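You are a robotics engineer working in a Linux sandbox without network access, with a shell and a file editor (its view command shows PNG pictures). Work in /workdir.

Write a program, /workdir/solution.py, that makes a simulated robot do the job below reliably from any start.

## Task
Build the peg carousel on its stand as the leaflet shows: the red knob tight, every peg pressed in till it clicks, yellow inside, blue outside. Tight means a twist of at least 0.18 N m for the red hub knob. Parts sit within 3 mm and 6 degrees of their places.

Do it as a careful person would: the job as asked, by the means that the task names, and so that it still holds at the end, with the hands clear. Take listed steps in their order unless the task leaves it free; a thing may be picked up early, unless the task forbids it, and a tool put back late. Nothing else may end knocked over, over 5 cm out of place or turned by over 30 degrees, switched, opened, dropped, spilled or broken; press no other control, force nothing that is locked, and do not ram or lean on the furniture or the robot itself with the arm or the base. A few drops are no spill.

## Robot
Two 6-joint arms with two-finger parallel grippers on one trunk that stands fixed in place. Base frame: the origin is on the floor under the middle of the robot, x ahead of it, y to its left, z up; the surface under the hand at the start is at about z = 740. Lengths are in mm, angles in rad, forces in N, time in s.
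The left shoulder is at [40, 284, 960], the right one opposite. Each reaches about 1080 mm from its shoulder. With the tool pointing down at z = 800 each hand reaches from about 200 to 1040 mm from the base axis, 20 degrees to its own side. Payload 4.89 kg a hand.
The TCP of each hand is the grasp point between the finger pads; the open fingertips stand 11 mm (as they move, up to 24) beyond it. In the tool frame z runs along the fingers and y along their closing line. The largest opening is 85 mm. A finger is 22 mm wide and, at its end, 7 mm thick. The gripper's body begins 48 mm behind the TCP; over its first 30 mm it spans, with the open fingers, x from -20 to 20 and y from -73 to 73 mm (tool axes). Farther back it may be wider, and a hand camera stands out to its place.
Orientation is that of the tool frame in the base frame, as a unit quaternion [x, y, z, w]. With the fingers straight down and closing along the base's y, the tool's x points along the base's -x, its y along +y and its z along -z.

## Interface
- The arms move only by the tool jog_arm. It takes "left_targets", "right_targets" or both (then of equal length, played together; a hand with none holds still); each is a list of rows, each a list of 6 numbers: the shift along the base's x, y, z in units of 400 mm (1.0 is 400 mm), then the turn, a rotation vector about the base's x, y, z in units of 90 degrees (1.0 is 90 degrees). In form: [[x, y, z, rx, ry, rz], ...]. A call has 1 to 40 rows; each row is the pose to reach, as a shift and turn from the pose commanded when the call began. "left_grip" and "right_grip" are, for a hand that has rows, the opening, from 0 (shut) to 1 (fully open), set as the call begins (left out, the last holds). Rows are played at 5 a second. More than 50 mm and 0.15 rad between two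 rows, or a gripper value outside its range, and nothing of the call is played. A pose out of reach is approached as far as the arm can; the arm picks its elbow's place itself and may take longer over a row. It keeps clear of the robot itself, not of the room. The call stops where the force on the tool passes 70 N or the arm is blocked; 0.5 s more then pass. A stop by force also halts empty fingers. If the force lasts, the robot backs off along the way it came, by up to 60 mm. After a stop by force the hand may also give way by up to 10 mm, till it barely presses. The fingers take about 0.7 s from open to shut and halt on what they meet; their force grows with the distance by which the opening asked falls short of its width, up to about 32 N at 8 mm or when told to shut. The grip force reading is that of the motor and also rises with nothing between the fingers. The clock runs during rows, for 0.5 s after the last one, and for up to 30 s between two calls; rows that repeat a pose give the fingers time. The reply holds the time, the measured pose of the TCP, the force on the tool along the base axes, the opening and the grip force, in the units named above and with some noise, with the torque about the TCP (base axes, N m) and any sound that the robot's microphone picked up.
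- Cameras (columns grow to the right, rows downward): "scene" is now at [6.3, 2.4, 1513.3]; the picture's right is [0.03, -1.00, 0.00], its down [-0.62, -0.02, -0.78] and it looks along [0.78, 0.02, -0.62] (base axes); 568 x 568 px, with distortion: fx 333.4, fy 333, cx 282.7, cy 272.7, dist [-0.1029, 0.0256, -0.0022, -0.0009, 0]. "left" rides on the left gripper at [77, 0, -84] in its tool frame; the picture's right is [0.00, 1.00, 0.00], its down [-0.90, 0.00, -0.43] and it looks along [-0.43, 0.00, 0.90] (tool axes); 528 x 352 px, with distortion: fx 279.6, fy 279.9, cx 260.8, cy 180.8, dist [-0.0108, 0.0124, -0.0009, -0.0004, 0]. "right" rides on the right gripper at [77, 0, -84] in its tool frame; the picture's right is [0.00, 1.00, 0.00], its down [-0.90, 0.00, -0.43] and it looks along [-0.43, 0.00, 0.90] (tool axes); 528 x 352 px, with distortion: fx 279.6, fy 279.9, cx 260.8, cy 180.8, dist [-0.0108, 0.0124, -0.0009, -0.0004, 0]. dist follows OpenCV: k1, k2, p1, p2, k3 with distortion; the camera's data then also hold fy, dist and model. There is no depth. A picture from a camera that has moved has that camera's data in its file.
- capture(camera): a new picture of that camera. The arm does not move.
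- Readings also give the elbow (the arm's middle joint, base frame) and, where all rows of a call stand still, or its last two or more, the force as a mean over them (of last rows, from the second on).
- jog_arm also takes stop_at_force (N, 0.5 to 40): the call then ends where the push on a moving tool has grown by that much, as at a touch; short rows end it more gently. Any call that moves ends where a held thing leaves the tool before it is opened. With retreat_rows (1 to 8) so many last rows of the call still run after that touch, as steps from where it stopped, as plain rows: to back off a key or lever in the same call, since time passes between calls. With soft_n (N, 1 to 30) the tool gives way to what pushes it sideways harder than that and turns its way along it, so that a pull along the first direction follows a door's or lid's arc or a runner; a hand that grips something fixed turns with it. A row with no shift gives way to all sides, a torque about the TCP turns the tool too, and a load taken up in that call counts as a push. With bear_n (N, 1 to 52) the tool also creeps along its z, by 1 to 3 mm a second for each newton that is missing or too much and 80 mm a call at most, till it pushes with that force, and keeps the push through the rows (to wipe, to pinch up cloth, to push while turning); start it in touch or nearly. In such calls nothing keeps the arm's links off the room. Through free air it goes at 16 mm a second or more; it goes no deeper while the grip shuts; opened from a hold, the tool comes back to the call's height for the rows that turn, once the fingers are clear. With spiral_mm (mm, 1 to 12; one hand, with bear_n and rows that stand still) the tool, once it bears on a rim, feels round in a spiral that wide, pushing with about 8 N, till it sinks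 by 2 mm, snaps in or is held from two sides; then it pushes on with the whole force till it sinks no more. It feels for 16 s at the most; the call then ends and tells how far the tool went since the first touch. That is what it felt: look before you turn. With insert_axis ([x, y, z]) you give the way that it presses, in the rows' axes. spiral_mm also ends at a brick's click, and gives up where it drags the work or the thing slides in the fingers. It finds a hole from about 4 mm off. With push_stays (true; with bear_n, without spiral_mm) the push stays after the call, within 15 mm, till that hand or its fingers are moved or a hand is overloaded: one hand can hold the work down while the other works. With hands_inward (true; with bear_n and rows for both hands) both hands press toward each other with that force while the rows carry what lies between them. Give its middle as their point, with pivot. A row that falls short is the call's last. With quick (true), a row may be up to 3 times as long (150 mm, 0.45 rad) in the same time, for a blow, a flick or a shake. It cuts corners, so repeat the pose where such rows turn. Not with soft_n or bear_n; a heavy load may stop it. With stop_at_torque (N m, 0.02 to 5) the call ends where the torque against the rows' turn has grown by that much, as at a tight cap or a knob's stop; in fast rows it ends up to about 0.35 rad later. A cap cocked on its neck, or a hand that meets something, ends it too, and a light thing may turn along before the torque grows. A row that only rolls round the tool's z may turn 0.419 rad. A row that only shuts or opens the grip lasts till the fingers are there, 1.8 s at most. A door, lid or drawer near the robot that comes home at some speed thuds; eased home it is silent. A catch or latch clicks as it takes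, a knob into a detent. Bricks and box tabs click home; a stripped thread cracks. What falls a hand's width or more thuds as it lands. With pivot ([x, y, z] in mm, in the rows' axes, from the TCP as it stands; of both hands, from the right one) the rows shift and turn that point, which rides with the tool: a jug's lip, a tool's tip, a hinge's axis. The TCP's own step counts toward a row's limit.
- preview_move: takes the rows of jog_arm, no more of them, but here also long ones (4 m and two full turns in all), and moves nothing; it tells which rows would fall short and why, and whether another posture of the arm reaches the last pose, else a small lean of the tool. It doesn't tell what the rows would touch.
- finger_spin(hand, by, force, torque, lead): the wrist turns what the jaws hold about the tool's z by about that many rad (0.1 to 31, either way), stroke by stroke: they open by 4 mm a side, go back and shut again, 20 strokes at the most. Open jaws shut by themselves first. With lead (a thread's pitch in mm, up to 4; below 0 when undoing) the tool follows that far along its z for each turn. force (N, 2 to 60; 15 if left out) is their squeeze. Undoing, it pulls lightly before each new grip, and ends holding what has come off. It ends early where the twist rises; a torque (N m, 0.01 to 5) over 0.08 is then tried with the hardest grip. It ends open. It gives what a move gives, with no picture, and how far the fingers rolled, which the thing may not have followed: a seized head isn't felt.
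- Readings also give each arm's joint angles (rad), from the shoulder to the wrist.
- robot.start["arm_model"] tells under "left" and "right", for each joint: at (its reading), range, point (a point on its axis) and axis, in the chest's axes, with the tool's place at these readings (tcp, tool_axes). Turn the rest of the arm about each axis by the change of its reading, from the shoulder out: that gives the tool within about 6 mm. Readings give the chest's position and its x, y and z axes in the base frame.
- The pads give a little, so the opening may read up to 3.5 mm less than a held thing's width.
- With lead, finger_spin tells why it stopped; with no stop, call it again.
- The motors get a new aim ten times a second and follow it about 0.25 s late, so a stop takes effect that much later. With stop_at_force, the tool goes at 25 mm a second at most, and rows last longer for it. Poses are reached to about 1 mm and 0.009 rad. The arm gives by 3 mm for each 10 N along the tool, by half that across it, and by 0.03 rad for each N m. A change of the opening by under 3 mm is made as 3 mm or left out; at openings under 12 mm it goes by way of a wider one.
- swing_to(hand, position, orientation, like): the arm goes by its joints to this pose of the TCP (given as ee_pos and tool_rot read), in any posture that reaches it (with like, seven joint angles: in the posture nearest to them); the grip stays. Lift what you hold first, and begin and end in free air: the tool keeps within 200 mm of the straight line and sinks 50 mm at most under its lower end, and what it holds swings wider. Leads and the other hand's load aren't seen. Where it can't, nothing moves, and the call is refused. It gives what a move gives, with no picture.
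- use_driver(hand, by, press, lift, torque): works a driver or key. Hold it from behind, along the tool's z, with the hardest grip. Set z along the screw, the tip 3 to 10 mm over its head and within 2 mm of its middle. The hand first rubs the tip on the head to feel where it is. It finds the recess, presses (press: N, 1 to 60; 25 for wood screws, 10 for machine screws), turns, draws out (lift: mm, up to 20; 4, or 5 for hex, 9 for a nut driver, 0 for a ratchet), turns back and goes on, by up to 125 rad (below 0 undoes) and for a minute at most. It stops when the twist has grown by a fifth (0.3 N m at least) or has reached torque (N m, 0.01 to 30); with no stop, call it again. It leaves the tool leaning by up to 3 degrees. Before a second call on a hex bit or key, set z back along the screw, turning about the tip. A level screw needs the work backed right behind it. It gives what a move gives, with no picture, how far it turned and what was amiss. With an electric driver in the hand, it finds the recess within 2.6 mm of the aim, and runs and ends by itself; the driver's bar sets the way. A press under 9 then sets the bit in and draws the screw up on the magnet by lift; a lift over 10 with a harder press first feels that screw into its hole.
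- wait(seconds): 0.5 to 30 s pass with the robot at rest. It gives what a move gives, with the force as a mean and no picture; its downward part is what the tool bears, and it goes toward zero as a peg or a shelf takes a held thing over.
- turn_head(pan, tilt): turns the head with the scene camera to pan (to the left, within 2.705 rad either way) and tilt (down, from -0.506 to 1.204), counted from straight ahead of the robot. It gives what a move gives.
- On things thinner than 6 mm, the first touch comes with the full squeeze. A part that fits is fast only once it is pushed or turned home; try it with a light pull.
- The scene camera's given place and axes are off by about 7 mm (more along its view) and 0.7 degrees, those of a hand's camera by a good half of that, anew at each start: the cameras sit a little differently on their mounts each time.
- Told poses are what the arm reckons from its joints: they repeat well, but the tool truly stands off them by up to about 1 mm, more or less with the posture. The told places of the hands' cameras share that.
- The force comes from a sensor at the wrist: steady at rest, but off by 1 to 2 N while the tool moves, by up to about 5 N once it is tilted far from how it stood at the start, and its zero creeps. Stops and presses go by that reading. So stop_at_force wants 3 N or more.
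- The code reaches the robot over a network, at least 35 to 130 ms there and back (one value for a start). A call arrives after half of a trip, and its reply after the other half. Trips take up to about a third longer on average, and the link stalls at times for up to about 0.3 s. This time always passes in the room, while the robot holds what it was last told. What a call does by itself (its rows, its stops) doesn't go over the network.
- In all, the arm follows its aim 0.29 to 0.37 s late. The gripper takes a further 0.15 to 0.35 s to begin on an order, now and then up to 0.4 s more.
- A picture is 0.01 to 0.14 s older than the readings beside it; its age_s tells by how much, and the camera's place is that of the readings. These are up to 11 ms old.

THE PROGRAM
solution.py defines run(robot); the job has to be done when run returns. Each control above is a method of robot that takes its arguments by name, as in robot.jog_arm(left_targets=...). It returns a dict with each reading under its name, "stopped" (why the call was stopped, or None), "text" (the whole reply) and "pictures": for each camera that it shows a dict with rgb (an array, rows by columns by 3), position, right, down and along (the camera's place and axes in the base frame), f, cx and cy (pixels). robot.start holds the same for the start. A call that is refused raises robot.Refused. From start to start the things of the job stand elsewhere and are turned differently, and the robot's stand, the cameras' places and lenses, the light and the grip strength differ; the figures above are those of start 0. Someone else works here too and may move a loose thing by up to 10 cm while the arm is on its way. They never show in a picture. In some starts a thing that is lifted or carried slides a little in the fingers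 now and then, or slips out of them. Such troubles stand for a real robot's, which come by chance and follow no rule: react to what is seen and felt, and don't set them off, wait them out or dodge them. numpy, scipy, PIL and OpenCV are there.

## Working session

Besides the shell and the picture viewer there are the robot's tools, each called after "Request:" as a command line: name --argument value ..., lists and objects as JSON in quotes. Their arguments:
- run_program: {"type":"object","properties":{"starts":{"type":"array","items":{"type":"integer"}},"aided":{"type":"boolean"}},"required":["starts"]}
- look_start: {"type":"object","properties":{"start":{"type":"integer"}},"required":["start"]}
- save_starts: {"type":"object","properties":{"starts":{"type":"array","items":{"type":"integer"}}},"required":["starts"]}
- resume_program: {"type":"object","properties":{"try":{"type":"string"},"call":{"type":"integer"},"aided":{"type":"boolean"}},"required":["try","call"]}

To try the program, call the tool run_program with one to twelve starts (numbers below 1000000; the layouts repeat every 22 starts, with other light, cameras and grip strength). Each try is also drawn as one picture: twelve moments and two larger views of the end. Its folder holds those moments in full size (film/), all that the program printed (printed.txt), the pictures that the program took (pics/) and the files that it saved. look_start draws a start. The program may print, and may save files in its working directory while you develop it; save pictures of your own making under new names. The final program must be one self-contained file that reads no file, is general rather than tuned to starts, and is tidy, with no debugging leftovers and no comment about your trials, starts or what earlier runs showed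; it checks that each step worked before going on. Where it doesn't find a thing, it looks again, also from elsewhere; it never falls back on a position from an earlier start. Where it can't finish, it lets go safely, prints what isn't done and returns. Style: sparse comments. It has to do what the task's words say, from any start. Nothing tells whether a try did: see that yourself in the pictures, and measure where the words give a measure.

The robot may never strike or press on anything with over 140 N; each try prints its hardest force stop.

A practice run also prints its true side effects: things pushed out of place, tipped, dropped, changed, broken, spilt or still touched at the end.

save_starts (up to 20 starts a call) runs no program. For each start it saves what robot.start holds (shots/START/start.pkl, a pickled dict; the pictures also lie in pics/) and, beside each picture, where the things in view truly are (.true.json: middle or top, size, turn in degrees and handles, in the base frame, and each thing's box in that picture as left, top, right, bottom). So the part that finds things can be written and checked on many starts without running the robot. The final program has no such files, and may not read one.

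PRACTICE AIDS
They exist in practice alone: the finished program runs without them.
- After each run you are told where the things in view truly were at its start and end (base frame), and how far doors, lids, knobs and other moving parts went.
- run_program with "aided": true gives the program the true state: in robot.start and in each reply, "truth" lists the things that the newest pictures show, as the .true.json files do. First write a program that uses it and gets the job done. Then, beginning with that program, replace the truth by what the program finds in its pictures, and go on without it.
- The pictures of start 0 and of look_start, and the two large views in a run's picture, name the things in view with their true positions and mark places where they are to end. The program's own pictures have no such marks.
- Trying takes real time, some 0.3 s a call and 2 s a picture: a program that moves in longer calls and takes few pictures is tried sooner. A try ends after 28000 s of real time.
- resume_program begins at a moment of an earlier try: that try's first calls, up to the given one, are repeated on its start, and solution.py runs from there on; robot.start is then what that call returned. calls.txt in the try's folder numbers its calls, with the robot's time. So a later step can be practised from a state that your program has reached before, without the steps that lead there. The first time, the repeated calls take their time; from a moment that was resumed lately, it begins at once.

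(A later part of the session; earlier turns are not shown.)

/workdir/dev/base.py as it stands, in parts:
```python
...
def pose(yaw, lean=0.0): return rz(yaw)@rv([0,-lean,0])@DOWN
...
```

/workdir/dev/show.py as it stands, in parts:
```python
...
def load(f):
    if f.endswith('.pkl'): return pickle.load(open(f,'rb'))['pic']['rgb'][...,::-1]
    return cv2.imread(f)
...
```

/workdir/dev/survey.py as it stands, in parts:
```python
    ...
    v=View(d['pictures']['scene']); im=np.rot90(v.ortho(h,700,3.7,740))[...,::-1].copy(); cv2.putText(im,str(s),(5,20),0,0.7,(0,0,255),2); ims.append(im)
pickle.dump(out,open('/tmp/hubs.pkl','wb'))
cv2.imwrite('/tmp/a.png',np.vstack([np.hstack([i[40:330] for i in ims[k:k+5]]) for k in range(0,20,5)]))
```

View /tmp/a.png

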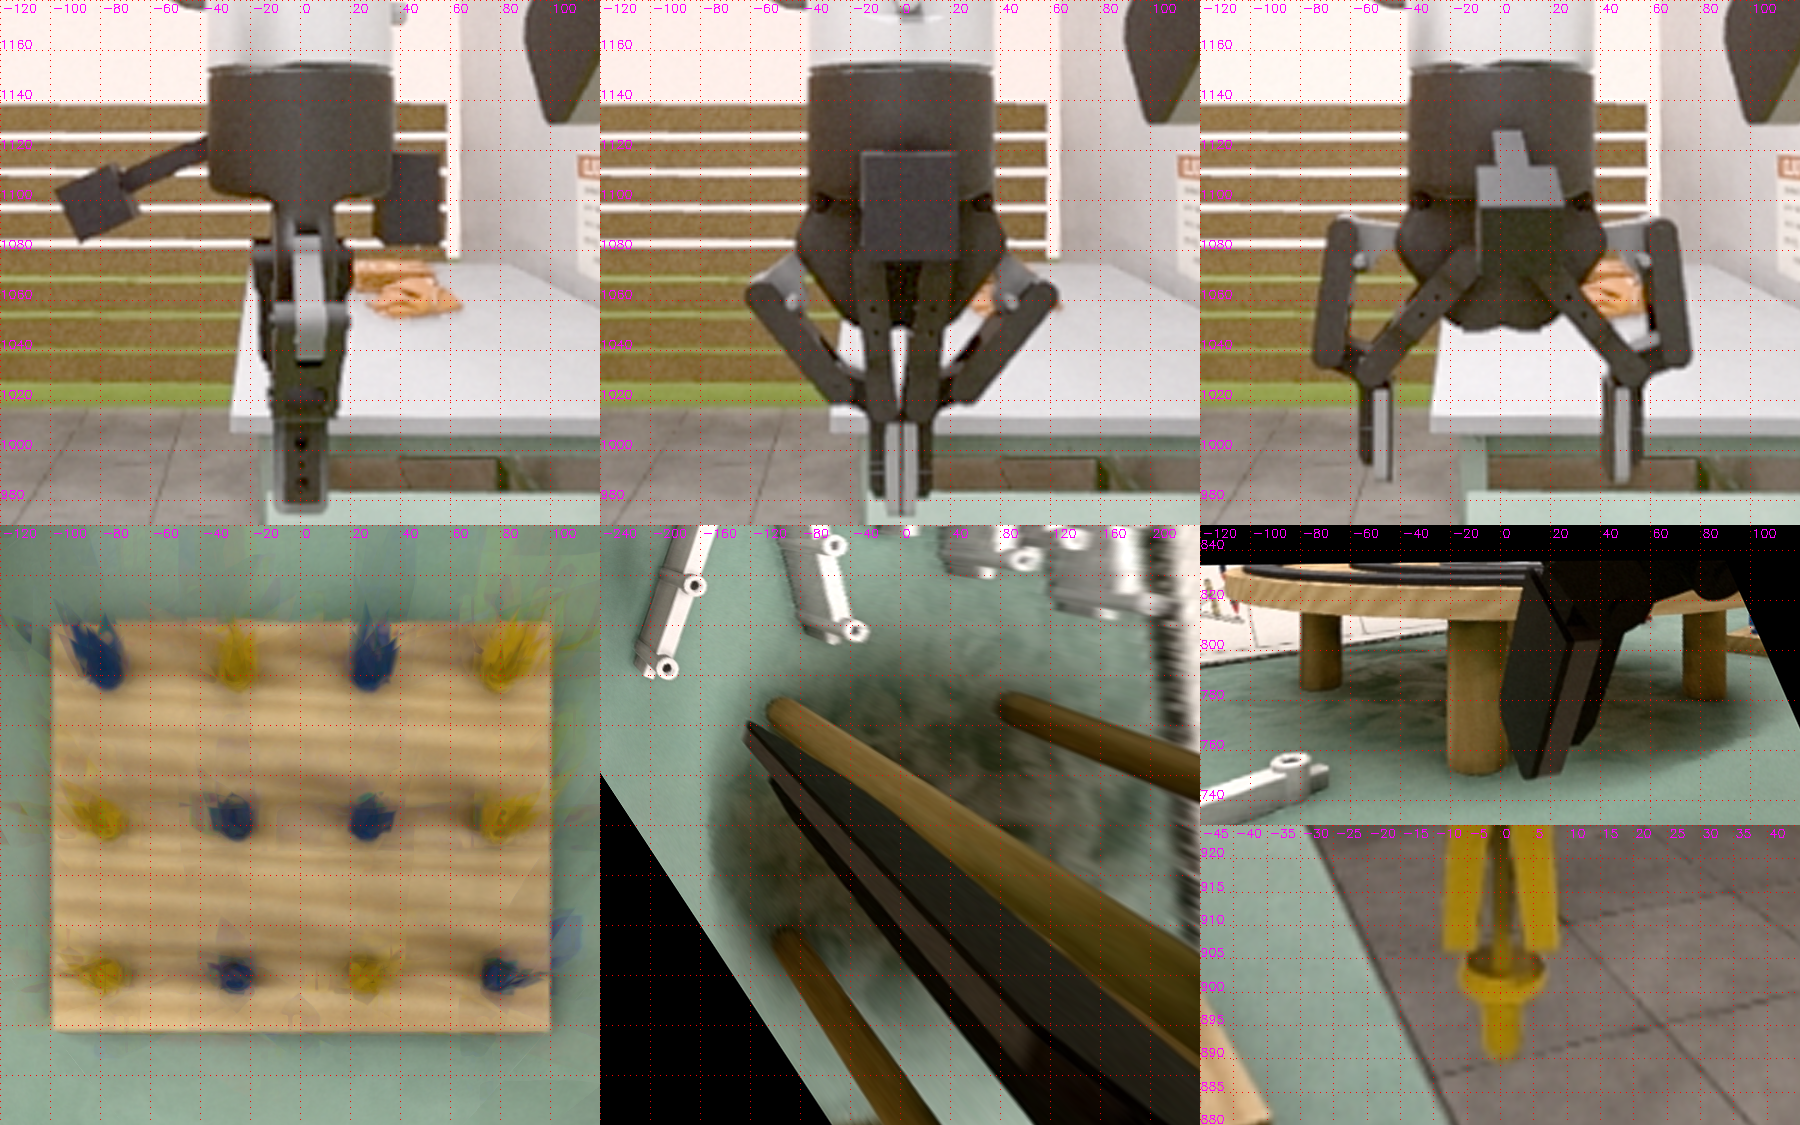

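```bash
mkdir -p /workdir/src; cd /workdir; cat > src/10_geometry.py <<'EOF'
"""Builds the peg carousel: arms, locking disc, knob, yellow pegs, blue pegs.

Lengths are in mm and angles in rad. Poses are 4 x 4 matrices in the base frame.
"""
import itertools

import cv2
import numpy as np
from scipy.optimize import least_squares
from scipy.spatial.transform import Rotation

DEG = np.pi / 180
UP = np.array([0.0, 0.0, 1.0])
TABLE_GUESS = 740.0

# The stand's frame lies on top of its two rings, with x through a pin of the hub.
STAND_HEIGHT = 88.0
STAND_RADIUS = 168.0
RING_EDGES = (86.8, 102.8, 146.6, 162.6)
RING_HEIGHT = 2.5
PIN_CIRCLE = 24.0
PIN_TOP = 14.0
LUG_TOP = 12.0
LUG_OUTLINE = ((35.5, -12.5), (41.6, -16.0), (45.6, 0.0), (41.6, 16.0), (35.5, 12.5))
POST_TOP = 44.0
EYE_HEIGHT = 15.0
SOCKET_HEIGHT = 16.0
SOCKETS = {"yellow": 71.0, "blue": 131.0}
DISC_HEIGHT = 16.0
KNOB_HEIGHT = 18.0
PEG_HEIGHT = 76.0
STEM = 10.0
BLOCK_HEIGHT = 16.0
BLOCK_HOLES = list(itertools.product((-78, -26, 26, 78), (-60, 0, 60)))

SHOULDER = np.array([60.0, -420.0, 960.0])
UPPER_ARM, FOREARM, SIDE_OFFSET, WRIST, TOOL = 425.0, 392.0, 134.0, 100.0, 242.0
JOINT_LOW = np.array([-1.6, -1.2, 0.25, -0.9, 0.3, -2.99])
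JOINT_HIGH = np.array([1.6, 1.9, 2.6, 4.6, np.pi - 0.3, 2.99])
CAMERA_PLACE = np.array([77.0, 0.0, -84.0])
CAMERA_AXIS = np.array([-0.4305, 0.0, 0.9026])


def wrap(angle, period=2 * np.pi):
    return (angle + period / 2) % period - period / 2


def unit(v):
    return v / np.maximum(np.linalg.norm(v, axis=-1, keepdims=True), 1e-9)


def frame(place=(0, 0, 0), turn=(0, 0, 0)):
    T = np.eye(4)
    T[:3, :3] = cv2.Rodrigues(np.array(turn, float))[0]
    T[:3, 3] = place
    return T


def flat(x, y, z, yaw=0.0):
    return frame((x, y, z), (0, 0, yaw))


def inverse(T):
    return np.linalg.inv(T)


def apply(T, points):
    return np.asarray(points, float) @ T[:3, :3].T + T[:3, 3]


def shifted(T, by):
    T = T.copy()
    T[..., :3, 3] += by
    return T


def yaw_of(T):
    return np.arctan2(T[1, 0], T[0, 0])


def turn_between(A, B):
    return Rotation.from_matrix(B[..., :3, :3] @ np.swapaxes(A[..., :3, :3], -1, -2)).as_rotvec()


def gap_between(A, B):
    return np.linalg.norm(A[:3, 3] - B[:3, 3]), np.linalg.norm(turn_between(A, B))


def tool_pose(place, yaw, lean=0.0):
    """Fingers down, then leaning toward yaw. A lean below 0 raises the camera."""
    return flat(*place, yaw) @ frame(turn=(0, np.pi - lean, 0))


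def straight(A, B, step=40.0, turn_step=0.12):
    shift, turn = B[:3, 3] - A[:3, 3], turn_between(A, B)
    n = max(1, int(np.ceil(max(np.linalg.norm(shift) / step, np.linalg.norm(turn) / turn_step))))
    t = np.arange(1, n + 1)[:, None] / n
    path = shifted(np.repeat(A[None], n, 0), t * shift)
    path[:, :3, :3] = Rotation.from_rotvec(t * turn).as_matrix() @ A[:3, :3]
    return path


class Kinematics:
    """Elbow-up kinematics of one arm; the left arm mirrors the right one."""

    def __init__(self, side):
        self.mirror = np.diag([1.0, 1.0 if side == "right" else -1.0, 1.0, 1.0])
        self.shoulder = apply(self.mirror, SHOULDER)

    def joints(self, T):
        """Joint angles for tool poses; the elbow's is 0 for those out of reach."""
        T = self.mirror @ T @ self.mirror
        z = T[..., :3, 2]
        w = T[..., :3, 3] - TOOL * z - SHOULDER
        span = np.maximum(np.hypot(w[..., 0], w[..., 1]), SIDE_OFFSET)
        pan = np.arctan2(w[..., 1], w[..., 0]) - np.arcsin(SIDE_OFFSET / span)
        c, s = np.cos(pan), np.sin(pan)
        lean = np.arctan2(c * z[..., 0] + s * z[..., 1], -z[..., 2])
        swing = np.arccos(np.clip(c * z[..., 1] - s * z[..., 0], -1, 1))
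        link = np.stack([c * np.cos(lean), s * np.cos(lean), np.sin(lean)], -1)
        roll = np.arctan2((link * T[..., :3, 1]).sum(-1), -(link * T[..., :3, 0]).sum(-1))
        out = np.sqrt(span ** 2 - SIDE_OFFSET ** 2) - WRIST * np.cos(lean)
        up = w[..., 2] - WRIST * np.sin(lean)
        stretch = (out ** 2 + up ** 2 - UPPER_ARM ** 2 - FOREARM ** 2) / (2 * UPPER_ARM * FOREARM)
        elbow = np.arccos(np.clip(stretch, -1, 1))
        lift = np.arctan2(out, up) - np.arctan2(FOREARM * np.sin(elbow), UPPER_ARM + FOREARM * np.cos(elbow))
        return np.stack([pan, lift, elbow, lift + elbow + lean, swing, roll], -1)

    def reaches(self, T, spare=0.0):
        q = self.joints(T)
        return ((q > JOINT_LOW + spare) & (q < JOINT_HIGH - spare)).all(-1)

    def forward(self, q):
        """Tool poses, and points along the links, for rows of joint angles."""
        pan, lift, elbow, pitch, swing, roll = np.atleast_2d(q).T[..., None]
        out = np.hstack([np.cos(pan), np.sin(pan), 0 * pan])
        across = np.cross(UP, out)
        lean = pitch - lift - elbow
        link = out * np.cos(lean) + UP * np.sin(lean)
        z = (out * np.sin(lean) - UP * np.cos(lean)) * np.sin(swing) + across * np.cos(swing)
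        x = -link * np.cos(roll) - np.cross(z, link) * np.sin(roll)
        middle = SHOULDER + UPPER_ARM * (out * np.sin(lift) + UP * np.cos(lift))
        end = middle + FOREARM * (out * np.sin(lift + elbow) + UP * np.cos(lift + elbow))
        corner = end + SIDE_OFFSET * across
        wrist = corner + WRIST * link
        T = np.repeat(np.eye(4)[None], len(z), 0)
        T[:, :3] = np.stack([x, np.cross(z, x), z, wrist + TOOL * z], -1)
        links = [middle + t * (end - middle) for t in np.linspace(0, 1, 7)]
        links += [(end + corner) / 2, corner, corner + WRIST / 2 * link, wrist]
        return self.mirror @ T @ self.mirror, apply(self.mirror, np.stack(links, 1))


def fingertip(opening):
    """How far the fingertips stand beyond the TCP."""
    return float(np.interp(opening, (0, 12, 30, 50, 70, 85), (24.0, 24.2, 23.4, 20.9, 16.3, 11.0)))


def gripper_balls(opening):
    """The gripper as balls (x, y, z, radius) in the tool frame, with more spare room farther back."""
    tip, half, balls = fingertip(opening), opening / 2, []
    for s in (-1, 1):
        for x in (-9, -4.5, 0, 4.5, 9):
            balls += [(x, s * (half + y), tip - z, 2.2) for y, z in ((2, 2), (5, 2), (2, 7), (11, 9), (11, 13))]
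        for x in (-7.5, 0, 7.5):
            balls += [(x, s * (half + y), tip - z, 4) for y in (4, 9.5) for z in (13, 20, 27, 34)]
        heel = np.array([s * (half + 26), tip - 49])
        knuckle = np.array([s * np.interp(opening, (0, 45, 85), (56, 62, 65)), -62 - 0.28 * opening])
        for x in (-9, 9):
            balls += [(x, s * (half + 10), tip - 44, 11), (x, s * (half / 2 + 11), tip / 2 - 50, 12)]
            balls += [(x * 0.8, *(heel + t * (knuckle - heel)), 12) for t in np.linspace(0, 1, 5)]
    balls += [(0, y, z, 24) for y in (-20, 0, 20) for z in (-70, -88)]
    balls += [(24 * np.cos(a), 24 * np.sin(a), -114, 21) for a in np.arange(8) * np.pi / 4]
    balls += [(0, 0, z, 46) for z in (-140, -170, -200)]
    balls += [(-42, y, z, 19) for y in (-8, 8) for z in (-93, -108)]
    balls += [(82, 0, -99, 27), (56, 0, -115, 14)]
    return np.array(balls, float)


def prism(half_x, half_y, radius, bottom, top, x=0.0, y=0.0):
    """An upright box with rounded sides; with no half sizes it is a cylinder."""
    return np.array([x, y, (bottom + top) / 2, half_x, half_y, (top - bottom) / 2, radius], float)


def circle(radius, z, x=0.0, y=0.0, n=32):
    a = np.arange(n) * 2 * np.pi / n
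    return np.stack([x + radius * np.cos(a), y + radius * np.sin(a), z + 0 * a], -1)


def corners(solid):
    x, y, z, half_x, half_y, half_z, radius = solid
    if radius:
        return np.vstack([circle(radius, z + s * half_z, x, y, 32 if radius < 20 else 72) for s in (-1, 1)])
    return np.array(list(itertools.product((-1, 1), repeat=3))) * (half_x, half_y, half_z) + (x, y, z)


def line_of_balls(start, end, radius):
    n = int(np.linalg.norm(np.subtract(end, start)) / radius) + 2
    return np.c_[np.linspace(start, end, n), np.full(n, radius)]


def ring_of_balls(ring, z, radius):
    n = int(2 * np.pi * ring / (1.5 * radius)) + 1
    return np.c_[circle(ring, z, n=n), np.full(n, radius)]


SOLIDS = {
    "arm": [prism(0, 0, 8.8, 0, EYE_HEIGHT), prism(65.5, 5.9, 0, 0, 12.5, 65.5), prism(8, 3.7, 0, 2, 10, 139)]
    + [prism(0, 0, 7.4, 0, SOCKET_HEIGHT, x) for x in SOCKETS.values()],
    "disc": [prism(0, 0, 46, 0, 3), prism(0, 0, 15.5, 0, DISC_HEIGHT)],
    "knob": [prism(0, 0, 16, 0, KNOB_HEIGHT)],
    "peg": [prism(8.5, 6, 0, STEM, 46), prism(6.5, 6, 0, 46, PEG_HEIGHT), prism(0, 0, 3, 0, STEM)],
    "block": [prism(100, 82, 0, 0, BLOCK_HEIGHT)],
    "stand": [prism(0, 0, STAND_RADIUS, -15, -RING_HEIGHT), prism(0, 0, 163, -RING_HEIGHT, 0),
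              prism(0, 0, 46.5, 0, PIN_TOP), prism(0, 0, 4, 0, POST_TOP), prism(0, 0, 139, -STAND_HEIGHT, -15)],
    "leaflet": [prism(95 - 0.29 * z, 212, 0, z, z + 16, 92 + 0.29 * z) for z in range(0, 260, 16)],
}
BALLS = {
    "arm": np.vstack([line_of_balls((0, 0, 8), (140, 0, 8), 8), (0, 0, 9, 9)]),
    "disc": np.vstack([ring_of_balls(42, 4, 4), ring_of_balls(24, 7, 7), (0, 0, 12, 12)]),
    "knob": ring_of_balls(8, 9, 9),
    "peg": np.vstack([line_of_balls((0, 0, 18), (0, 0, 69), 8), (0, 0, 4, 4)]),
}


class Thing:
    def __init__(self, kind, pose, colour=None):
        self.kind, self.pose, self.colour = kind, pose, colour
        self.name = f"{colour} {kind}"
        self.fitted = False

    @property
    def middle(self):
        return apply(self.pose, BALLS[self.kind][:, :3].mean(0) if self.kind in BALLS else (0, 0, 0))


class Obstacles:
    def __init__(self, things, table, balls=()):
        solids = [(t.pose @ frame(s[:3]), s[3:]) for t in things for s in SOLIDS[t.kind]]
        self.poses = np.array([pose for pose, _ in solids]).reshape(-1, 4, 4)
        self.sizes = np.array([size for _, size in solids]).reshape(-1, 4)
        self.table, self.balls = table, np.reshape(balls, (-1, 4))

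    def _distances(self, points, which):
        poses, sizes = self.poses[which], self.sizes[which, None]
        d = np.abs((points - poses[:, None, :3, 3]) @ poses[:, :3, :3]) - sizes[..., :3]
        x, y, z = d[..., 0], d[..., 1], d[..., 2]
        side = np.hypot(np.maximum(x, 0), np.maximum(y, 0)) + np.minimum(np.maximum(x, y), 0) - sizes[..., 3]
        return np.hypot(np.maximum(side, 0), np.maximum(z, 0)) + np.minimum(np.maximum(side, z), 0)

    def room(self, centres, radii, enough=25.0):
        """The least gap between these balls and anything else, up to enough."""
        gap = min(enough, (centres[:, 2] - radii).min() - self.table)
        middle = centres.mean(0)
        extent = (np.linalg.norm(centres - middle, axis=1) + radii).max()
        near = self._distances(middle[None], slice(None))[:, 0] < extent + gap
        if near.any():
            gap = min(gap, (self._distances(centres, near) - radii).min())
        others = self.balls[np.linalg.norm(self.balls[:, :3] - middle, axis=1) < extent + gap + self.balls[:, 3]]
        if len(others):
            gap = min(gap, (np.linalg.norm(centres - others[:, None, :3], axis=2) - radii - others[:, 3:]).min())
        return gap
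EOF
cat > dev/study.py <<'EOF'
import json,pickle,time,sys
exec(open('src/10_geometry.py').read())
np.set_printoptions(precision=2,suppress=True,linewidth=200)
K={s:Kinematics(s) for s in('left','right')}
q=np.array([[.3,.5,1.2,2.2,1.2,2.0]])
for k in K.values(): print(k.joints(k.forward(q)[0]))
print(K['right'].joints(np.r_[np.c_[Rotation.from_quat([0.258, 0.966, -0.005, 0.003]).as_matrix(),[743.8, 81.0, 900.7]],[[0,0,0,1]]]),[0.476, 0.97,0.749, 1.716, 1.583, 0.998])
hubs=pickle.load(open('/tmp/hubs.pkl','rb'))
def layout(s):
    th={}
    for c in ['scene','left','right']:
        for t in json.load(open(f'shots/{s}/pics/000_{c}.true.json'))['things']: th[(t['name'],tuple(t['centre']))]=t
    T=[Thing('stand',flat(*hubs[s],828))]
    for t in th.values():
        P=flat(*t['centre'][:2],740,t['yaw']*DEG)
        if 'arm' in t['name']: T.append(Thing('arm',P@flat(-68,0,0)))
        if 'disc' in t['name']: T.append(Thing('disc',P))
        if 'knob' in t['name']: T.append(Thing('knob',P))
    pg=[t for t in th.values() if 'peg' in t['name']]; R=flat(0,0,0,pg[0]['yaw']*DEG)
    loc=apply(inverse(R),[t['centre'] for t in pg]); c=apply(R,[loc[:,0].min()+78,loc[:,1].min()+60,740]); B=flat(*c,pg[0]['yaw']*DEG)
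    T.append(Thing('block',B)); T+=[Thing('peg',B@flat(x,y,6)) for x,y in BLOCK_HOLES]
    return T
def ok(side,T,ob,balls,up=25):
    k=K[side]
    if not (k.reaches(T,0.05) and k.reaches(shifted(T,UP*up),0.02)): return False
    l=k.forward(k.joints(T))[1][0]
    return ob.room(apply(T,balls[:,:3]),balls[:,3])>1 and ob.room(l,np.full(len(l),62.))>0
def armgrasp(s,flip,lean,dy=0,roll=0):
    h=2.5+11*abs(np.sin(lean))
    return frame((s,0,h),(roll,0,0))@tool_pose((0,0,0),flip*np.pi+dy,lean)@flat(0,0,-24.2)
if __name__=='__main__':
  for s in range(20):
    W=layout(s); H=W[0].pose; print('start',s,hubs[s])
    b=gripper_balls(20)
    arms=sorted([t for t in W if t.kind=='arm'],key=lambda t:np.linalg.norm(t.middle[:2]))
    out=[]
    for i,a in enumerate(arms):
        ob=Obstacles([t for t in W if t not in arms[:i+1]],740); o=''
        for side in K:
            best=None
            for l in sorted(range(-60,61,10),key=abs):
                if any(ok(side,a.pose@armgrasp(x,f,l*DEG),ob,b) for x in (22,35,50,92,110) for f in (0,1)): best=abs(l);break
            o+=f'{side[0]}{"-" if best is None else best}'
        if o=='l-r-':
            ob.table=730
            for side in K:
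                for dy in range(10,91,10):
                    if any(ok(side,a.pose@armgrasp(x,f,l*DEG,d*DEG),ob,b,5) for x in (22,110) for f in (0,1) for l in (-50,-35,30) for d in (dy,-dy)): o+=f' {side[0]}yaw{dy}';break
                for r in range(5,60,5):
                    if any(ok(side,a.pose@armgrasp(x,f,l*DEG,0,d*DEG),ob,b,5) for x in (22,110) for f in (0,1) for l in (-50,-35,-20,0,30) for d in (r,-r)): o+=f' {side[0]}roll{r}';break
        out.append(o)
    print('  arms',out)
    for t in W:
        if t.kind in('disc','knob'):
            ob=Obstacles([u for u in W if u is not t],740); b=gripper_balls(44); o=''
            for side in K:
                good=[l for l in range(-60,61,5) if any(ok(side,t.pose@tool_pose((0,0,4.5+11*abs(np.sin(l*DEG))),y*DEG,l*DEG)@flat(0,0,-23.4),ob,b) for y in range(0,360,10))]
                o+=f' {side[0]}: neg {max([l for l in good if l<=0],default=None)} pos {min([l for l in good if l>=0],default=None)}'
            print('  ',t.kind,o)
EOF
ls /tmp/hubs.pkl && cp /tmp/hubs.pkl dev/; sed -i "s#/tmp/hubs.pkl#dev/hubs.pkl#" dev/study.py; time python3 dev/study.py
```

```text
/tmp/hubs.pkl
[[0.3 0.5 1.2 2.2 1.2 2. ]]
[[0.3 0.5 1.2 2.2 1.2 2. ]]
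[0.48 0.97 0.75 1.72 1.58 1.  ] [0.476, 0.97, 0.749, 1.716, 1.583, 0.998]
start 0 [832.  36.]
  arms ['l0r0', 'l0r-', 'l0r-', 'l0r-', 'l0r-', 'l0r-']
   disc  l: neg None pos None r: neg -40 pos 40
   knob  l: neg None pos None r: neg -5 pos 5
start 1 [ 796. -188.]
  arms ['l0r0', 'l0r0', 'l0r10', 'l0r20', 'l-r- lyaw10 lroll5 ryaw20 rroll10', 'l-r- lyaw50 lroll30']
   disc  l: neg None pos None r: neg -5 pos 5
   knob  l: neg None pos None r: neg 0 pos 0
start 2 [808. 140.]
  arms ['l0r20', 'l0r-', 'l0r-', 'l0r-', 'l0r-', 'l0r-']
   disc  l: neg None pos None r: neg -30 pos 30
   knob  l: neg None pos None r: neg -25 pos 25
start 3 [824. -24.]
  arms ['l0r0', 'l0r10', 'l0r-', 'l0r-', 'l0r-', 'l-r- lyaw30 lroll20']
   disc  l: neg None pos None r: neg -5 pos 5
   knob  l: neg None pos None r: neg -10 pos 10
start 4 [832.  92.]
  arms ['l0r-', 'l0r-', 'l0r-', 'l0r-', 'l0r-', 'l0r-']
   disc  l: neg None pos None r: neg -10 pos 10
   knob  l: neg None pos None r: neg -35 pos 35
start 5 [796. 176.]
  arms ['l0r20', 'l0r-', 'l0r-', 'l0r-', 'l0r-', 'l0r-']
   disc  l: neg None pos None r: neg -30 pos None
   knob  l: neg None pos None r: neg -40 pos None
start 6 [820.   0.]
  arms ['l0r0', 'l0r10', 'l0r-', 'l0r-', 'l0r-', 'l10r-']
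   disc  l: neg None pos None r: neg -20 pos 20
   knob  l: neg None pos None r: neg -20 pos 20
start 7 [828.  56.]
  arms ['l0r40', 'l0r-', 'l0r-', 'l0r-', 'l0r-', 'l30r-']
   disc  l: neg None pos None r: neg -15 pos 15
   knob  l: neg None pos None r: neg 0 pos 0
start 8 [712. 456.]
  arms ['l0r-', 'l0r-', 'l0r-', 'l0r-', 'l0r-', 'l0r-']
   disc  l: neg 0 pos 0 r: neg None pos None
   knob  l: neg -5 pos 5 r: neg None pos None
start 9 [ 824. -188.]
  arms ['l0r0', 'l0r10', 'l0r20', 'l0r30', 'l-r- lyaw20 lroll10 ryaw50 rroll20', 'l-r- lyaw40 lroll25']
   disc  l: neg None pos None r: neg 0 pos 0
   knob  l: neg None pos None r: neg 0 pos 0
start 10 [848.  56.]
  arms ['l0r10', 'l0r-', 'l0r-', 'l0r-', 'l0r-', 'l0r-']
   disc  l: neg None pos None r: neg -35 pos 35
   knob  l: neg None pos None r: neg 0 pos 0
start 11 [832.  36.]
  arms ['l0r0', 'l0r-', 'l0r-', 'l0r-', 'l0r-', 'l0r-']
   disc  l: neg None pos None r: neg -20 pos 20
   knob  l: neg None pos None r: neg 0 pos 0
start 12 [852.  52.]
  arms ['l0r30', 'l0r-', 'l0r-', 'l0r-', 'l0r-', 'l20r-']
   disc  l: neg None pos None r: neg -30 pos 25
   knob  l: neg None pos None r: neg 0 pos 0
start 13 [824. 124.]
  arms ['l0r30', 'l0r-', 'l0r-', 'l0r-', 'l0r-', 'l0r-']
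   disc  l: neg None pos None r: neg -10 pos 10
   knob  l: neg None pos None r: neg -40 pos 40
start 14 [ 836. -152.]
  arms ['l0r0', 'l0r0', 'l0r10', 'l0r-', 'l-r- lyaw10 lroll5 ryaw70', 'l-r- lyaw40 lroll25']
   disc  l: neg None pos None r: neg 0 pos 0
   knob  l: neg None pos None r: neg 0 pos 0
start 15 [832. -32.]
  arms ['l0r0', 'l0r30', 'l0r-', 'l0r-', 'l0r-', 'l20r-']
   disc  l: neg None pos None r: neg -10 pos 10
   knob  l: neg None pos None r: neg -10 pos 10
start 16 [ 700. -424.]
  arms ['l0r0', 'l0r0', 'l-r0', 'l-r0', 'l-r0', 'l-r0']
   disc  l: neg None pos None r: neg 0 pos 0
   knob  l: neg None pos None r: neg 0 pos 0
start 17 [ 820. -164.]
  arms ['l0r0', 'l0r10', 'l0r10', 'l0r-', 'l-r- lyaw10 lroll5 ryaw60 rroll20', 'l-r- lyaw20 lroll20']
   disc  l: neg None pos None r: neg 0 pos 0
   knob  l: neg None pos None r: neg 0 pos 0
start 18 [844. -76.]
  arms ['l0r10', 'l0r30', 'l0r-', 'l0r-', 'l-r- lyaw10 lroll5', 'l-r- lyaw20 lroll15']
   disc  l: neg None pos None r: neg 0 pos 0
   knob  l: neg None pos None r: neg 0 pos 0
start 19 [816.  44.]
  arms ['l0r0', 'l0r-', 'l0r-', 'l0r-', 'l0r-', 'l0r-']
   disc  l: neg None pos None r: neg -15 pos 15
   knob  l: neg None pos None r: neg -20 pos 20
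real	0m10.167s
user	0m9.775s
sys	0m0.128s
```

```bash
cd /workdir; cat > dev/study2.py <<'EOF'
__name__='x'
exec(open('dev/study.py').read())
def pg(flip,lean,dy=0): return tool_pose((0,0,60),flip*np.pi+dy*DEG,lean*DEG)@flat(0,0,-12)
b=gripper_balls(24); LE=list(range(-60,51,10))
for s in [0,2,3,4,5,6,8,10,12,13,15,18]:
    W=layout(s); H=W[0].pose; W=[t for t in W if t.kind in('stand','block','peg')]
    print('start',s,hubs[s])
    for side in K:
        n={l:sum(any(ok(side,t.pose@pg(f,l),Obstacles([u for u in W if u is not t],740),b,15) for f in(0,1)) for t in W if t.kind=='peg') for l in LE}
        print('  block',side,n)
    rows={'left':'','right':''}
    for az in range(-100,181,20):
        A=[Thing('arm',H@flat(0,0,0,(az+60*k)*DEG)@flat(24,0,0)) for k in range(6)]
        P=[Thing('peg',a.pose@flat(x,0,6)) for a in A for x in (131,71)]
        ob=Obstacles(W[:2]+A+P[1:]+[Thing('disc',H@flat(0,0,15)),Thing('knob',H@flat(0,0,31))],740)
        for side in K:
            g=[l for l in LE if any(ok(side,P[0].pose@pg(f,l,dy),ob,b,18) for f in (0,1) for dy in (0,-4,4))]
            rows[side]+=f'{az:4d}:'+(f'{max([l for l in g if l<=0],default="")}/{min([l for l in g if l>=0],default="")}').ljust(7)
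    for side in K: print('  ',side[0],rows[side])
EOF
time python3 dev/study2.py | tail -n +4
```

```text
start 0 [832.  36.]
  block left {-60: 0, -50: 5, -40: 8, -30: 6, -20: 4, -10: 2, 0: 1, 10: 2, 20: 4, 30: 6, 40: 5, 50: 3}
  block right {-60: 5, -50: 11, -40: 12, -30: 12, -20: 12, -10: 12, 0: 12, 10: 12, 20: 12, 30: 12, 40: 10, 50: 9}
   l -100:-20/20  -80:-30/30  -60:-30/30  -40:-30/30  -20:/30       0:-30/30   20:-30/30   40:-20/20   60:0/0      80:0/0     100:0/0     120:0/0     140:0/0     160:0/0     180:0/0    
   r -100:0/0     -80:0/0     -60:-20/20  -40:-30/30  -20:-40/40    0:-40/40   20:/40      40:-40/40   60:-40/40   80:-40/40  100:-30/30  120:-20/20  140:0/0     160:0/0     180:0/0    
start 2 [808. 140.]
  block left {-60: 0, -50: 1, -40: 11, -30: 10, -20: 9, -10: 7, 0: 4, 10: 7, 20: 9, 30: 10, 40: 2, 50: 0}
  block right {-60: 3, -50: 7, -40: 12, -30: 12, -20: 12, -10: 12, 0: 12, 10: 12, 20: 12, 30: 12, 40: 9, 50: 6}
   l -100:0/0     -80:0/0     -60:-10/10  -40:-20/20  -20:-20/20    0:-20/20   20:-10/10   40:0/0      60:0/0      80:0/0     100:0/0     120:0/0     140:0/0     160:0/0     180:0/0    
   r -100:0/0     -80:0/0     -60:/       -40:/       -20:/         0:/        20:/        40:/        60:/        80:/       100:-50/    120:/       140:-40/40  160:0/0     180:0/0    
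start 3 [824. -24.]
  block left {-60: 0, -50: 3, -40: 7, -30: 7, -20: 5, -10: 3, 0: 2, 10: 3, 20: 5, 30: 7, 40: 6, 50: 4}
  block right {-60: 3, -50: 10, -40: 11, -30: 11, -20: 11, -10: 11, 0: 11, 10: 11, 20: 11, 30: 11, 40: 11, 50: 10}
   l -100:-30/30  -80:-30/30  -60:-40/40  -40:-40/40  -20:/40       0:-40/40   20:-30/30   40:-30/30   60:-10/10   80:0/0     100:0/0     120:0/0     140:0/0     160:0/0     180:0/0    
   r -100:0/0     -80:0/0     -60:0/0     -40:-20/20  -20:-30/30    0:-30/30   20:/30      40:-30/30   60:-30/30   80:-20/20  100:-20/20  120:0/0     140:0/0     160:0/0     180:0/0    
start 4 [832.  92.]
  block left {-60: 0, -50: 5, -40: 9, -30: 8, -20: 5, -10: 2, 0: 1, 10: 2, 20: 5, 30: 8, 40: 6, 50: 4}
  block right {-60: 4, -50: 10, -40: 12, -30: 12, -20: 12, -10: 12, 0: 12, 10: 12, 20: 12, 30: 12, 40: 11, 50: 9}
   l -100:0/0     -80:-20/20  -60:-20/20  -40:-30/30  -20:/30       0:-30/30   20:-20/20   40:-10/10   60:0/0      80:0/0     100:0/0     120:0/0     140:0/0     160:0/0     180:0/0    
   r -100:0/0     -80:0/0     -60:/       -40:-50/    -20:/         0:/        20:/        40:/        60:-50/     80:-50/    100:-50/    120:/       140:-10/10  160:0/0     180:0/0    
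start 5 [796. 176.]
  block left {-60: 0, -50: 2, -40: 6, -30: 5, -20: 3, -10: 2, 0: 2, 10: 2, 20: 3, 30: 5, 40: 2, 50: 0}
  block right {-60: 3, -50: 6, -40: 12, -30: 12, -20: 12, -10: 12, 0: 11, 10: 12, 20: 12, 30: 12, 40: 9, 50: 6}
   l -100:0/0     -80:0/0     -60:-10/10  -40:-10/10  -20:-10/10    0:/10      20:-10/10   40:0/0      60:0/0      80:0/0     100:0/0     120:0/0     140:0/0     160:0/0     180:0/0    
   r -100:0/0     -80:0/0     -60:/       -40:/       -20:/         0:/        20:/        40:/        60:/        80:/       100:/       120:/       140:/       160:0/0     180:0/0    
start 6 [820.   0.]
  block left {-60: 1, -50: 3, -40: 9, -30: 6, -20: 5, -10: 3, 0: 1, 10: 3, 20: 5, 30: 6, 40: 5, 50: 2}
  block right {-60: 4, -50: 9, -40: 12, -30: 12, -20: 12, -10: 12, 0: 12, 10: 12, 20: 12, 30: 12, 40: 10, 50: 8}
   l -100:-20/20  -80:-30/30  -60:-30/30  -40:-30/30  -20:/30       0:-30/30   20:-30/30   40:-20/20   60:0/0      80:0/0     100:0/0     120:0/0     140:0/0     160:0/0     180:0/0    
   r -100:0/0     -80:0/0     -60:0/0     -40:-20/20  -20:-30/30    0:-30/30   20:/30      40:-30/30   60:-30/30   80:-30/30  100:-20/20  120:0/0     140:0/0     160:0/0     180:0/0    
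start 8 [712. 456.]
  block left {-60: 0, -50: 3, -40: 12, -30: 12, -20: 12, -10: 12, 0: 10, 10: 12, 20: 12, 30: 12, 40: 4, 50: 1}
  block right {-60: 0, -50: 0, -40: 0, -30: 0, -20: 0, -10: 0, 0: 0, 10: 0, 20: 0, 30: 0, 40: 0, 50: 0}
   l -100:0/0     -80:0/0     -60:0/0     -40:0/0     -20:0/0       0:0/0      20:0/0      40:0/0      60:0/0      80:0/0     100:0/0     120:0/0     140:0/0     160:0/0     180:0/0    
   r -100:-20/20  -80:-40/40  -60:/       -40:/       -20:/         0:/        20:/        40:/        60:/        80:/       100:/       120:/       140:/       160:/       180:/      
start 10 [848.  56.]
  block left {-60: 1, -50: 3, -40: 11, -30: 10, -20: 8, -10: 7, 0: 5, 10: 7, 20: 8, 30: 10, 40: 4, 50: 2}
  block right {-60: 4, -50: 9, -40: 12, -30: 12, -20: 12, -10: 12, 0: 12, 10: 12, 20: 12, 30: 12, 40: 10, 50: 8}
   l -100:-20/20  -80:-30/30  -60:-30/30  -40:-30/30  -20:/30       0:-30/30   20:-30/30   40:-20/20   60:-10/10   80:0/0     100:0/0     120:0/0     140:0/0     160:0/0     180:0/0    
   r -100:0/0     -80:0/0     -60:-50/    -40:-50/    -20:-50/      0:-50/     20:/        40:-50/     60:-50/     80:-50/    100:-40/40  120:-50/    140:0/0     160:0/0     180:0/0    
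start 12 [852.  52.]
  block left {-60: 1, -50: 2, -40: 8, -30: 7, -20: 5, -10: 3, 0: 1, 10: 3, 20: 5, 30: 7, 40: 4, 50: 2}
  block right {-60: 3, -50: 8, -40: 11, -30: 11, -20: 11, -10: 11, 0: 11, 10: 11, 20: 11, 30: 11, 40: 10, 50: 8}
   l -100:-20/20  -80:-30/30  -60:-30/30  -40:-40/40  -20:/40       0:-40/30   20:-30/30   40:-20/20   60:-10/10   80:0/0     100:0/0     120:0/0     140:0/0     160:0/0     180:0/0    
   r -100:0/0     -80:0/0     -60:-50/    -40:-50/    -20:-50/      0:-50/     20:/        40:-50/     60:-50/     80:-50/    100:-50/    120:/       140:0/0     160:0/0     180:0/0    
start 13 [824. 124.]
  block left {-60: 0, -50: 1, -40: 9, -30: 10, -20: 9, -10: 6, 0: 3, 10: 6, 20: 9, 30: 10, 40: 1, 50: 0}
  block right {-60: 3, -50: 7, -40: 12, -30: 12, -20: 12, -10: 12, 0: 12, 10: 12, 20: 12, 30: 12, 40: 9, 50: 6}
   l -100:0/0     -80:-10/10  -60:-20/20  -40:-20/20  -20:/20       0:-20/20   20:-20/20   40:-10/10   60:0/0      80:0/0     100:0/0     120:0/0     140:0/0     160:0/0     180:0/0    
   r -100:0/0     -80:0/0     -60:/       -40:/       -20:/         0:/        20:/        40:/        60:/        80:/       100:/       120:/       140:-30/30  160:0/0     180:0/0    
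start 15 [832. -32.]
  block left {-60: 0, -50: 0, -40: 0, -30: 0, -20: 0, -10: 0, 0: 0, 10: 0, 20: 0, 30: 0, 40: 0, 50: 0}
  block right {-60: 3, -50: 9, -40: 12, -30: 12, -20: 12, -10: 12, 0: 12, 10: 12, 20: 12, 30: 12, 40: 9, 50: 8}
   l -100:-30/30  -80:-40/40  -60:-40/40  -40:-40/40  -20:/40       0:-40/40   20:-40/40   40:-30/30   60:-20/20   80:0/0     100:0/0     120:0/0     140:0/0     160:0/0     180:0/0    
   r -100:0/0     -80:0/0     -60:0/0     -40:-20/20  -20:-30/30    0:-30/30   20:/30      40:-30/30   60:-30/30   80:-30/30  100:-20/20  120:0/0     140:0/0     160:0/0     180:0/0    
start 18 [844. -76.]
  block left {-60: 0, -50: 0, -40: 1, -30: 0, -20: 0, -10: 0, 0: 0, 10: 0, 20: 0, 30: 0, 40: 0, 50: 0}
  block right {-60: 3, -50: 7, -40: 12, -30: 12, -20: 12, -10: 12, 0: 12, 10: 12, 20: 12, 30: 12, 40: 9, 50: 6}
   l -100:-50/    -80:-50/    -60:-50/    -40:/       -20:/         0:/        20:/        40:-50/     60:/        80:0/0     100:0/0     120:0/0     140:0/0     160:0/0     180:0/0    
   r -100:0/0     -80:0/0     -60:0/0     -40:-20/20  -20:-30/30    0:-30/30   20:/30      40:-30/30   60:-30/30   80:-20/20  100:-10/10  120:0/0     140:0/0     160:0/0     180:0/0    
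real	0m9.473s
user	0m8.904s
sys	0m0.113s
```

```bash
cd /workdir; cat > src/20_view.py <<'EOF'


def ramp(x, low, high):
    return np.clip((x - low) / (high - low), 0, 1)


def box_points(xs, ys, zs):
    return np.array(list(itertools.product(xs, ys, zs)), float)


def finger_hulls(opening):
    tip, half, hulls = fingertip(opening), opening / 2, []
    for s in (-1, 1):
        hulls.append(box_points((-12, 12), (s * (half - 0.6), s * (half + 15)), (tip + 1.5, tip - 38)))
        hulls.append(np.vstack([box_points((-20, 20), (s * (half - 0.6), s * (half + 17)), (tip - 35,)),
                                box_points((-16, 16), (s * (half + 35),), (tip - 41,)),
                                box_points((-20, 20), (s * min(half, 8), s * 80), (-52,))]))
    return hulls


class View:
    """A picture with its camera. mount corrects the told place of a hand camera."""

    def __init__(self, picture, tool=None, opening=None, mount=(0,) * 6):
        self.rgb = np.asarray(picture["rgb"], np.float32)
        u, _, vt = np.linalg.svd(np.array([picture["right"], picture["down"], picture["along"]], float).T)
        self.told = frame(picture["position"])
        self.told[:3, :3] = u @ vt
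        self.focal = np.array([picture["f"], picture.get("fy", picture["f"])], float)
        self.centre = np.array([picture["cx"], picture["cy"]], float)
        self.lens = np.array(picture.get("dist", np.zeros(5)), float)
        self.tool, self.opening = tool, opening
        self.remount(mount)
        self.mask_fingers()

    def remount(self, mount):
        self.pose = self.told @ frame(mount[:3], mount[3:])
        self.eye = self.pose[:3, 3]

    def mask_fingers(self):
        self.clear = np.zeros(self.rgb.shape[:2], np.float32)
        self.clear[2:-2, 2:-2] = 1
        if self.tool is not None:
            for hull in finger_hulls(self.opening):
                self.paint(self.clear, apply(self.tool, hull), 0)

    def paint(self, image, points, value):
        cv2.fillConvexPoly(image, cv2.convexHull(np.round(self.project(points)).astype(np.int32)), value)

    def project(self, points):
        q = (points - self.eye) @ self.pose[:3, :3]
        depth = np.maximum(q[..., 2], 1.0)
        x, y = np.clip(q[..., 0] / depth, -9, 9), np.clip(q[..., 1] / depth, -9, 9)
        k1, k2, p1, p2, k3 = self.lens
        r2 = np.minimum(x * x + y * y, 2.0)
        k = 1 + r2 * (k1 + r2 * (k2 + r2 * k3))
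        bent = [x * k + 2 * p1 * x * y + p2 * (r2 + 2 * x * x), y * k + p1 * (r2 + 2 * y * y) + 2 * p2 * x * y]
        return np.stack(bent, -1) * self.focal + self.centre

    @staticmethod
    def pick(image, pixels):
        grid = np.asarray(pixels, np.float32).reshape(len(pixels), -1, 2)
        values = cv2.remap(image, grid, None, cv2.INTER_LINEAR)
        return values.reshape(pixels.shape[:-1] + image.shape[2:])

    def sample(self, image, points):
        """An image's values where these points show, and whether they are in view."""
        pixels = self.project(points)
        return self.pick(image, pixels), self.pick(self.clear, pixels) > 0.99


def level_grid(centre, half, cell, z):
    steps = np.arange(-half, half + cell / 2, cell)
    x, y = np.meshgrid(centre[0] + steps, centre[1] + steps, indexing="ij")
    return np.stack([x, y, z + 0 * x], -1)


def ring_kernel(cell, *bands):
    n = int(bands[-1][1] / cell) + 1
    r = cell * np.hypot(*np.mgrid[-n:n + 1, -n:n + 1])
    kernel = sum((r >= low) & (r <= high) for low, high in bands).astype(np.float32)
    return kernel / kernel.sum()


def spot_stand(views, table):
    """The place that looks most like two dark rings on wood, and how much."""
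    cell, score = 4.0, 0.0
    grid = level_grid((700, 0), 900, cell, table + STAND_HEIGHT)
    for view in views:
        rgb, seen = view.sample(view.rgb, grid)
        wood = (seen * ramp((rgb[..., 0] - rgb[..., 2]) / (rgb.max(-1) + 30), 0, 0.3)).astype(np.float32)
        score = score + cv2.filter2D(wood, -1, ring_kernel(cell, (55, 83), (106, 143)))
        score = score - cv2.filter2D(wood, -1, ring_kernel(cell, (0, 35), (89, 101), (149, 161)))
    best = np.unravel_index(score.argmax(), score.shape)
    return grid[best], score[best]
EOF
cat > dev/e4.py <<'EOF'
import pickle,time
np.set_printoptions(precision=2,suppress=True,linewidth=200)
class H:
    def __init__(s,robot,side):
        s.robot,s.side,s.kin=robot,side,Kinematics(side); s.take(robot.start); s.aim=s.pose.copy()
    def take(s,r):
        s.r=r; s.pose=frame(r[s.side+'_ee_pos'],Rotation.from_quat(r[s.side+'_tool_rot']).as_rotvec()); s.opening=r[s.side+'_opening']
    def play(s,path,tag=''):
        for k in range(0,len(path),22):
            P=path[k:k+22]; rows=np.c_[(P[:,:3,3]-s.aim[:3,3])/400,turn_between(s.aim,P)/(np.pi/2)]
            r=s.robot.jog_arm(**{s.side+'_targets':rows.tolist()}); d=P[-1][:3,3]-s.aim[:3,3]; s.take(r); s.aim=P[-1]
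        q=np.array(r[s.side+'_joint angles'])[[0,1,3,4,5,6]]
        print(tag,s.side,'d',d,'err',s.pose[:3,3]-s.aim[:3,3],turn_between(s.aim,s.pose)/DEG,'dq',1000*(s.kin.joints(s.pose)-s.kin.joints(s.aim)),r['stopped'],[k for k in r if 'reach' in k])
    def travel(s,T):
        a,b=s.kin.joints(s.aim),s.kin.joints(T); n=1
        while True:
            P=s.kin.forward(a+(b-a)*np.linspace(0,1,n+1)[:,None])[0]
            if np.linalg.norm(np.diff(P[:,:3,3],axis=0),axis=1).max()<45 and np.linalg.norm(turn_between(P[:-1],P[1:]),axis=1).max()<0.135: break
            n+=1
        s.play(np.concatenate([P[1:],P[-1:]]))
    def look(s,name,out):
        out[name]=dict(pic=s.robot.capture(camera=s.side)['pictures'][s.side],tool=s.pose,opening=s.opening)
    def view(s,point,dist,yaw=None):
        out=np.arctan2(*(point-s.kin.shoulder)[1::-1]); C=[]
        for y in (np.arange(-180,180,15)*DEG if yaw is None else [yaw]):
            for l in np.arange(-50,41,10):
                for back in (0,40,80,120):
                    for d in (dist,dist+50):
                        T=tool_pose(point-back*np.array([np.cos(out),np.sin(out),0]),out+y,l*DEG)@frame(-CAMERA_PLACE-d*CAMERA_AXIS)
                        ax=T[:3,:3]@CAMERA_AXIS
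                        if s.kin.reaches(T,0.1) and T[2,3]>915: C.append((np.arccos(-ax[2])/DEG+back*0.5+(d-dist)*0.2+abs(l)*0.8+abs(y)*3,len(C),T))
        if not C: print('no view'); return False
        s.travel(min(C)[2]); return True
def run(robot):
    L,R=H(robot,'left'),H(robot,'right'); out={}
    V=[View(robot.start['pictures'][h.side],h.pose,h.opening) for h in (L,R)]
    for h in (L,R): out[h.side[0]+'start']=dict(pic=robot.start['pictures'][h.side],tool=h.pose,opening=h.opening)
    c,sc=spot_stand(V,740); print(c,sc); fw=unit(c*[1,1,0]); lf=np.cross(UP,fw)
    for h,sg in ((L,1),(R,-1)):
        o=R if h is L else L
        o.travel(tool_pose((400,-sg*560,1100),0))
        for i,(y,d) in enumerate([(-100,230),(-50,300),(0,210),(50,300),(100,230)]):
            if h.view(c,d,y*DEG): h.look(f'{h.side[0]}cal{i}',out)
        for i,f in enumerate((-110,30,170)):
            p=c+sg*290*lf+f*fw; p[2]=750
            if h.view(p,320): h.look(f'{h.side[0]}sur{i}',out)
    for d in [(0,0,0),(0,0,0),(.3,0,0),(.3,0,0),(-.3,0,0),(-.3,0,0),(0,.5,0),(0,.5,0),(0,-.5,0),(0,-.5,0),(0,0,-5),(0,0,-5),(0,0,5),(0,0,0)]:
        R.play(shifted(R.aim,d)[None],'tiny')
    pickle.dump(out,open('views.pkl','wb'))
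EOF
cat src/10_geometry.py src/20_view.py dev/e4.py > solution.py
```

```text
(no output)
```

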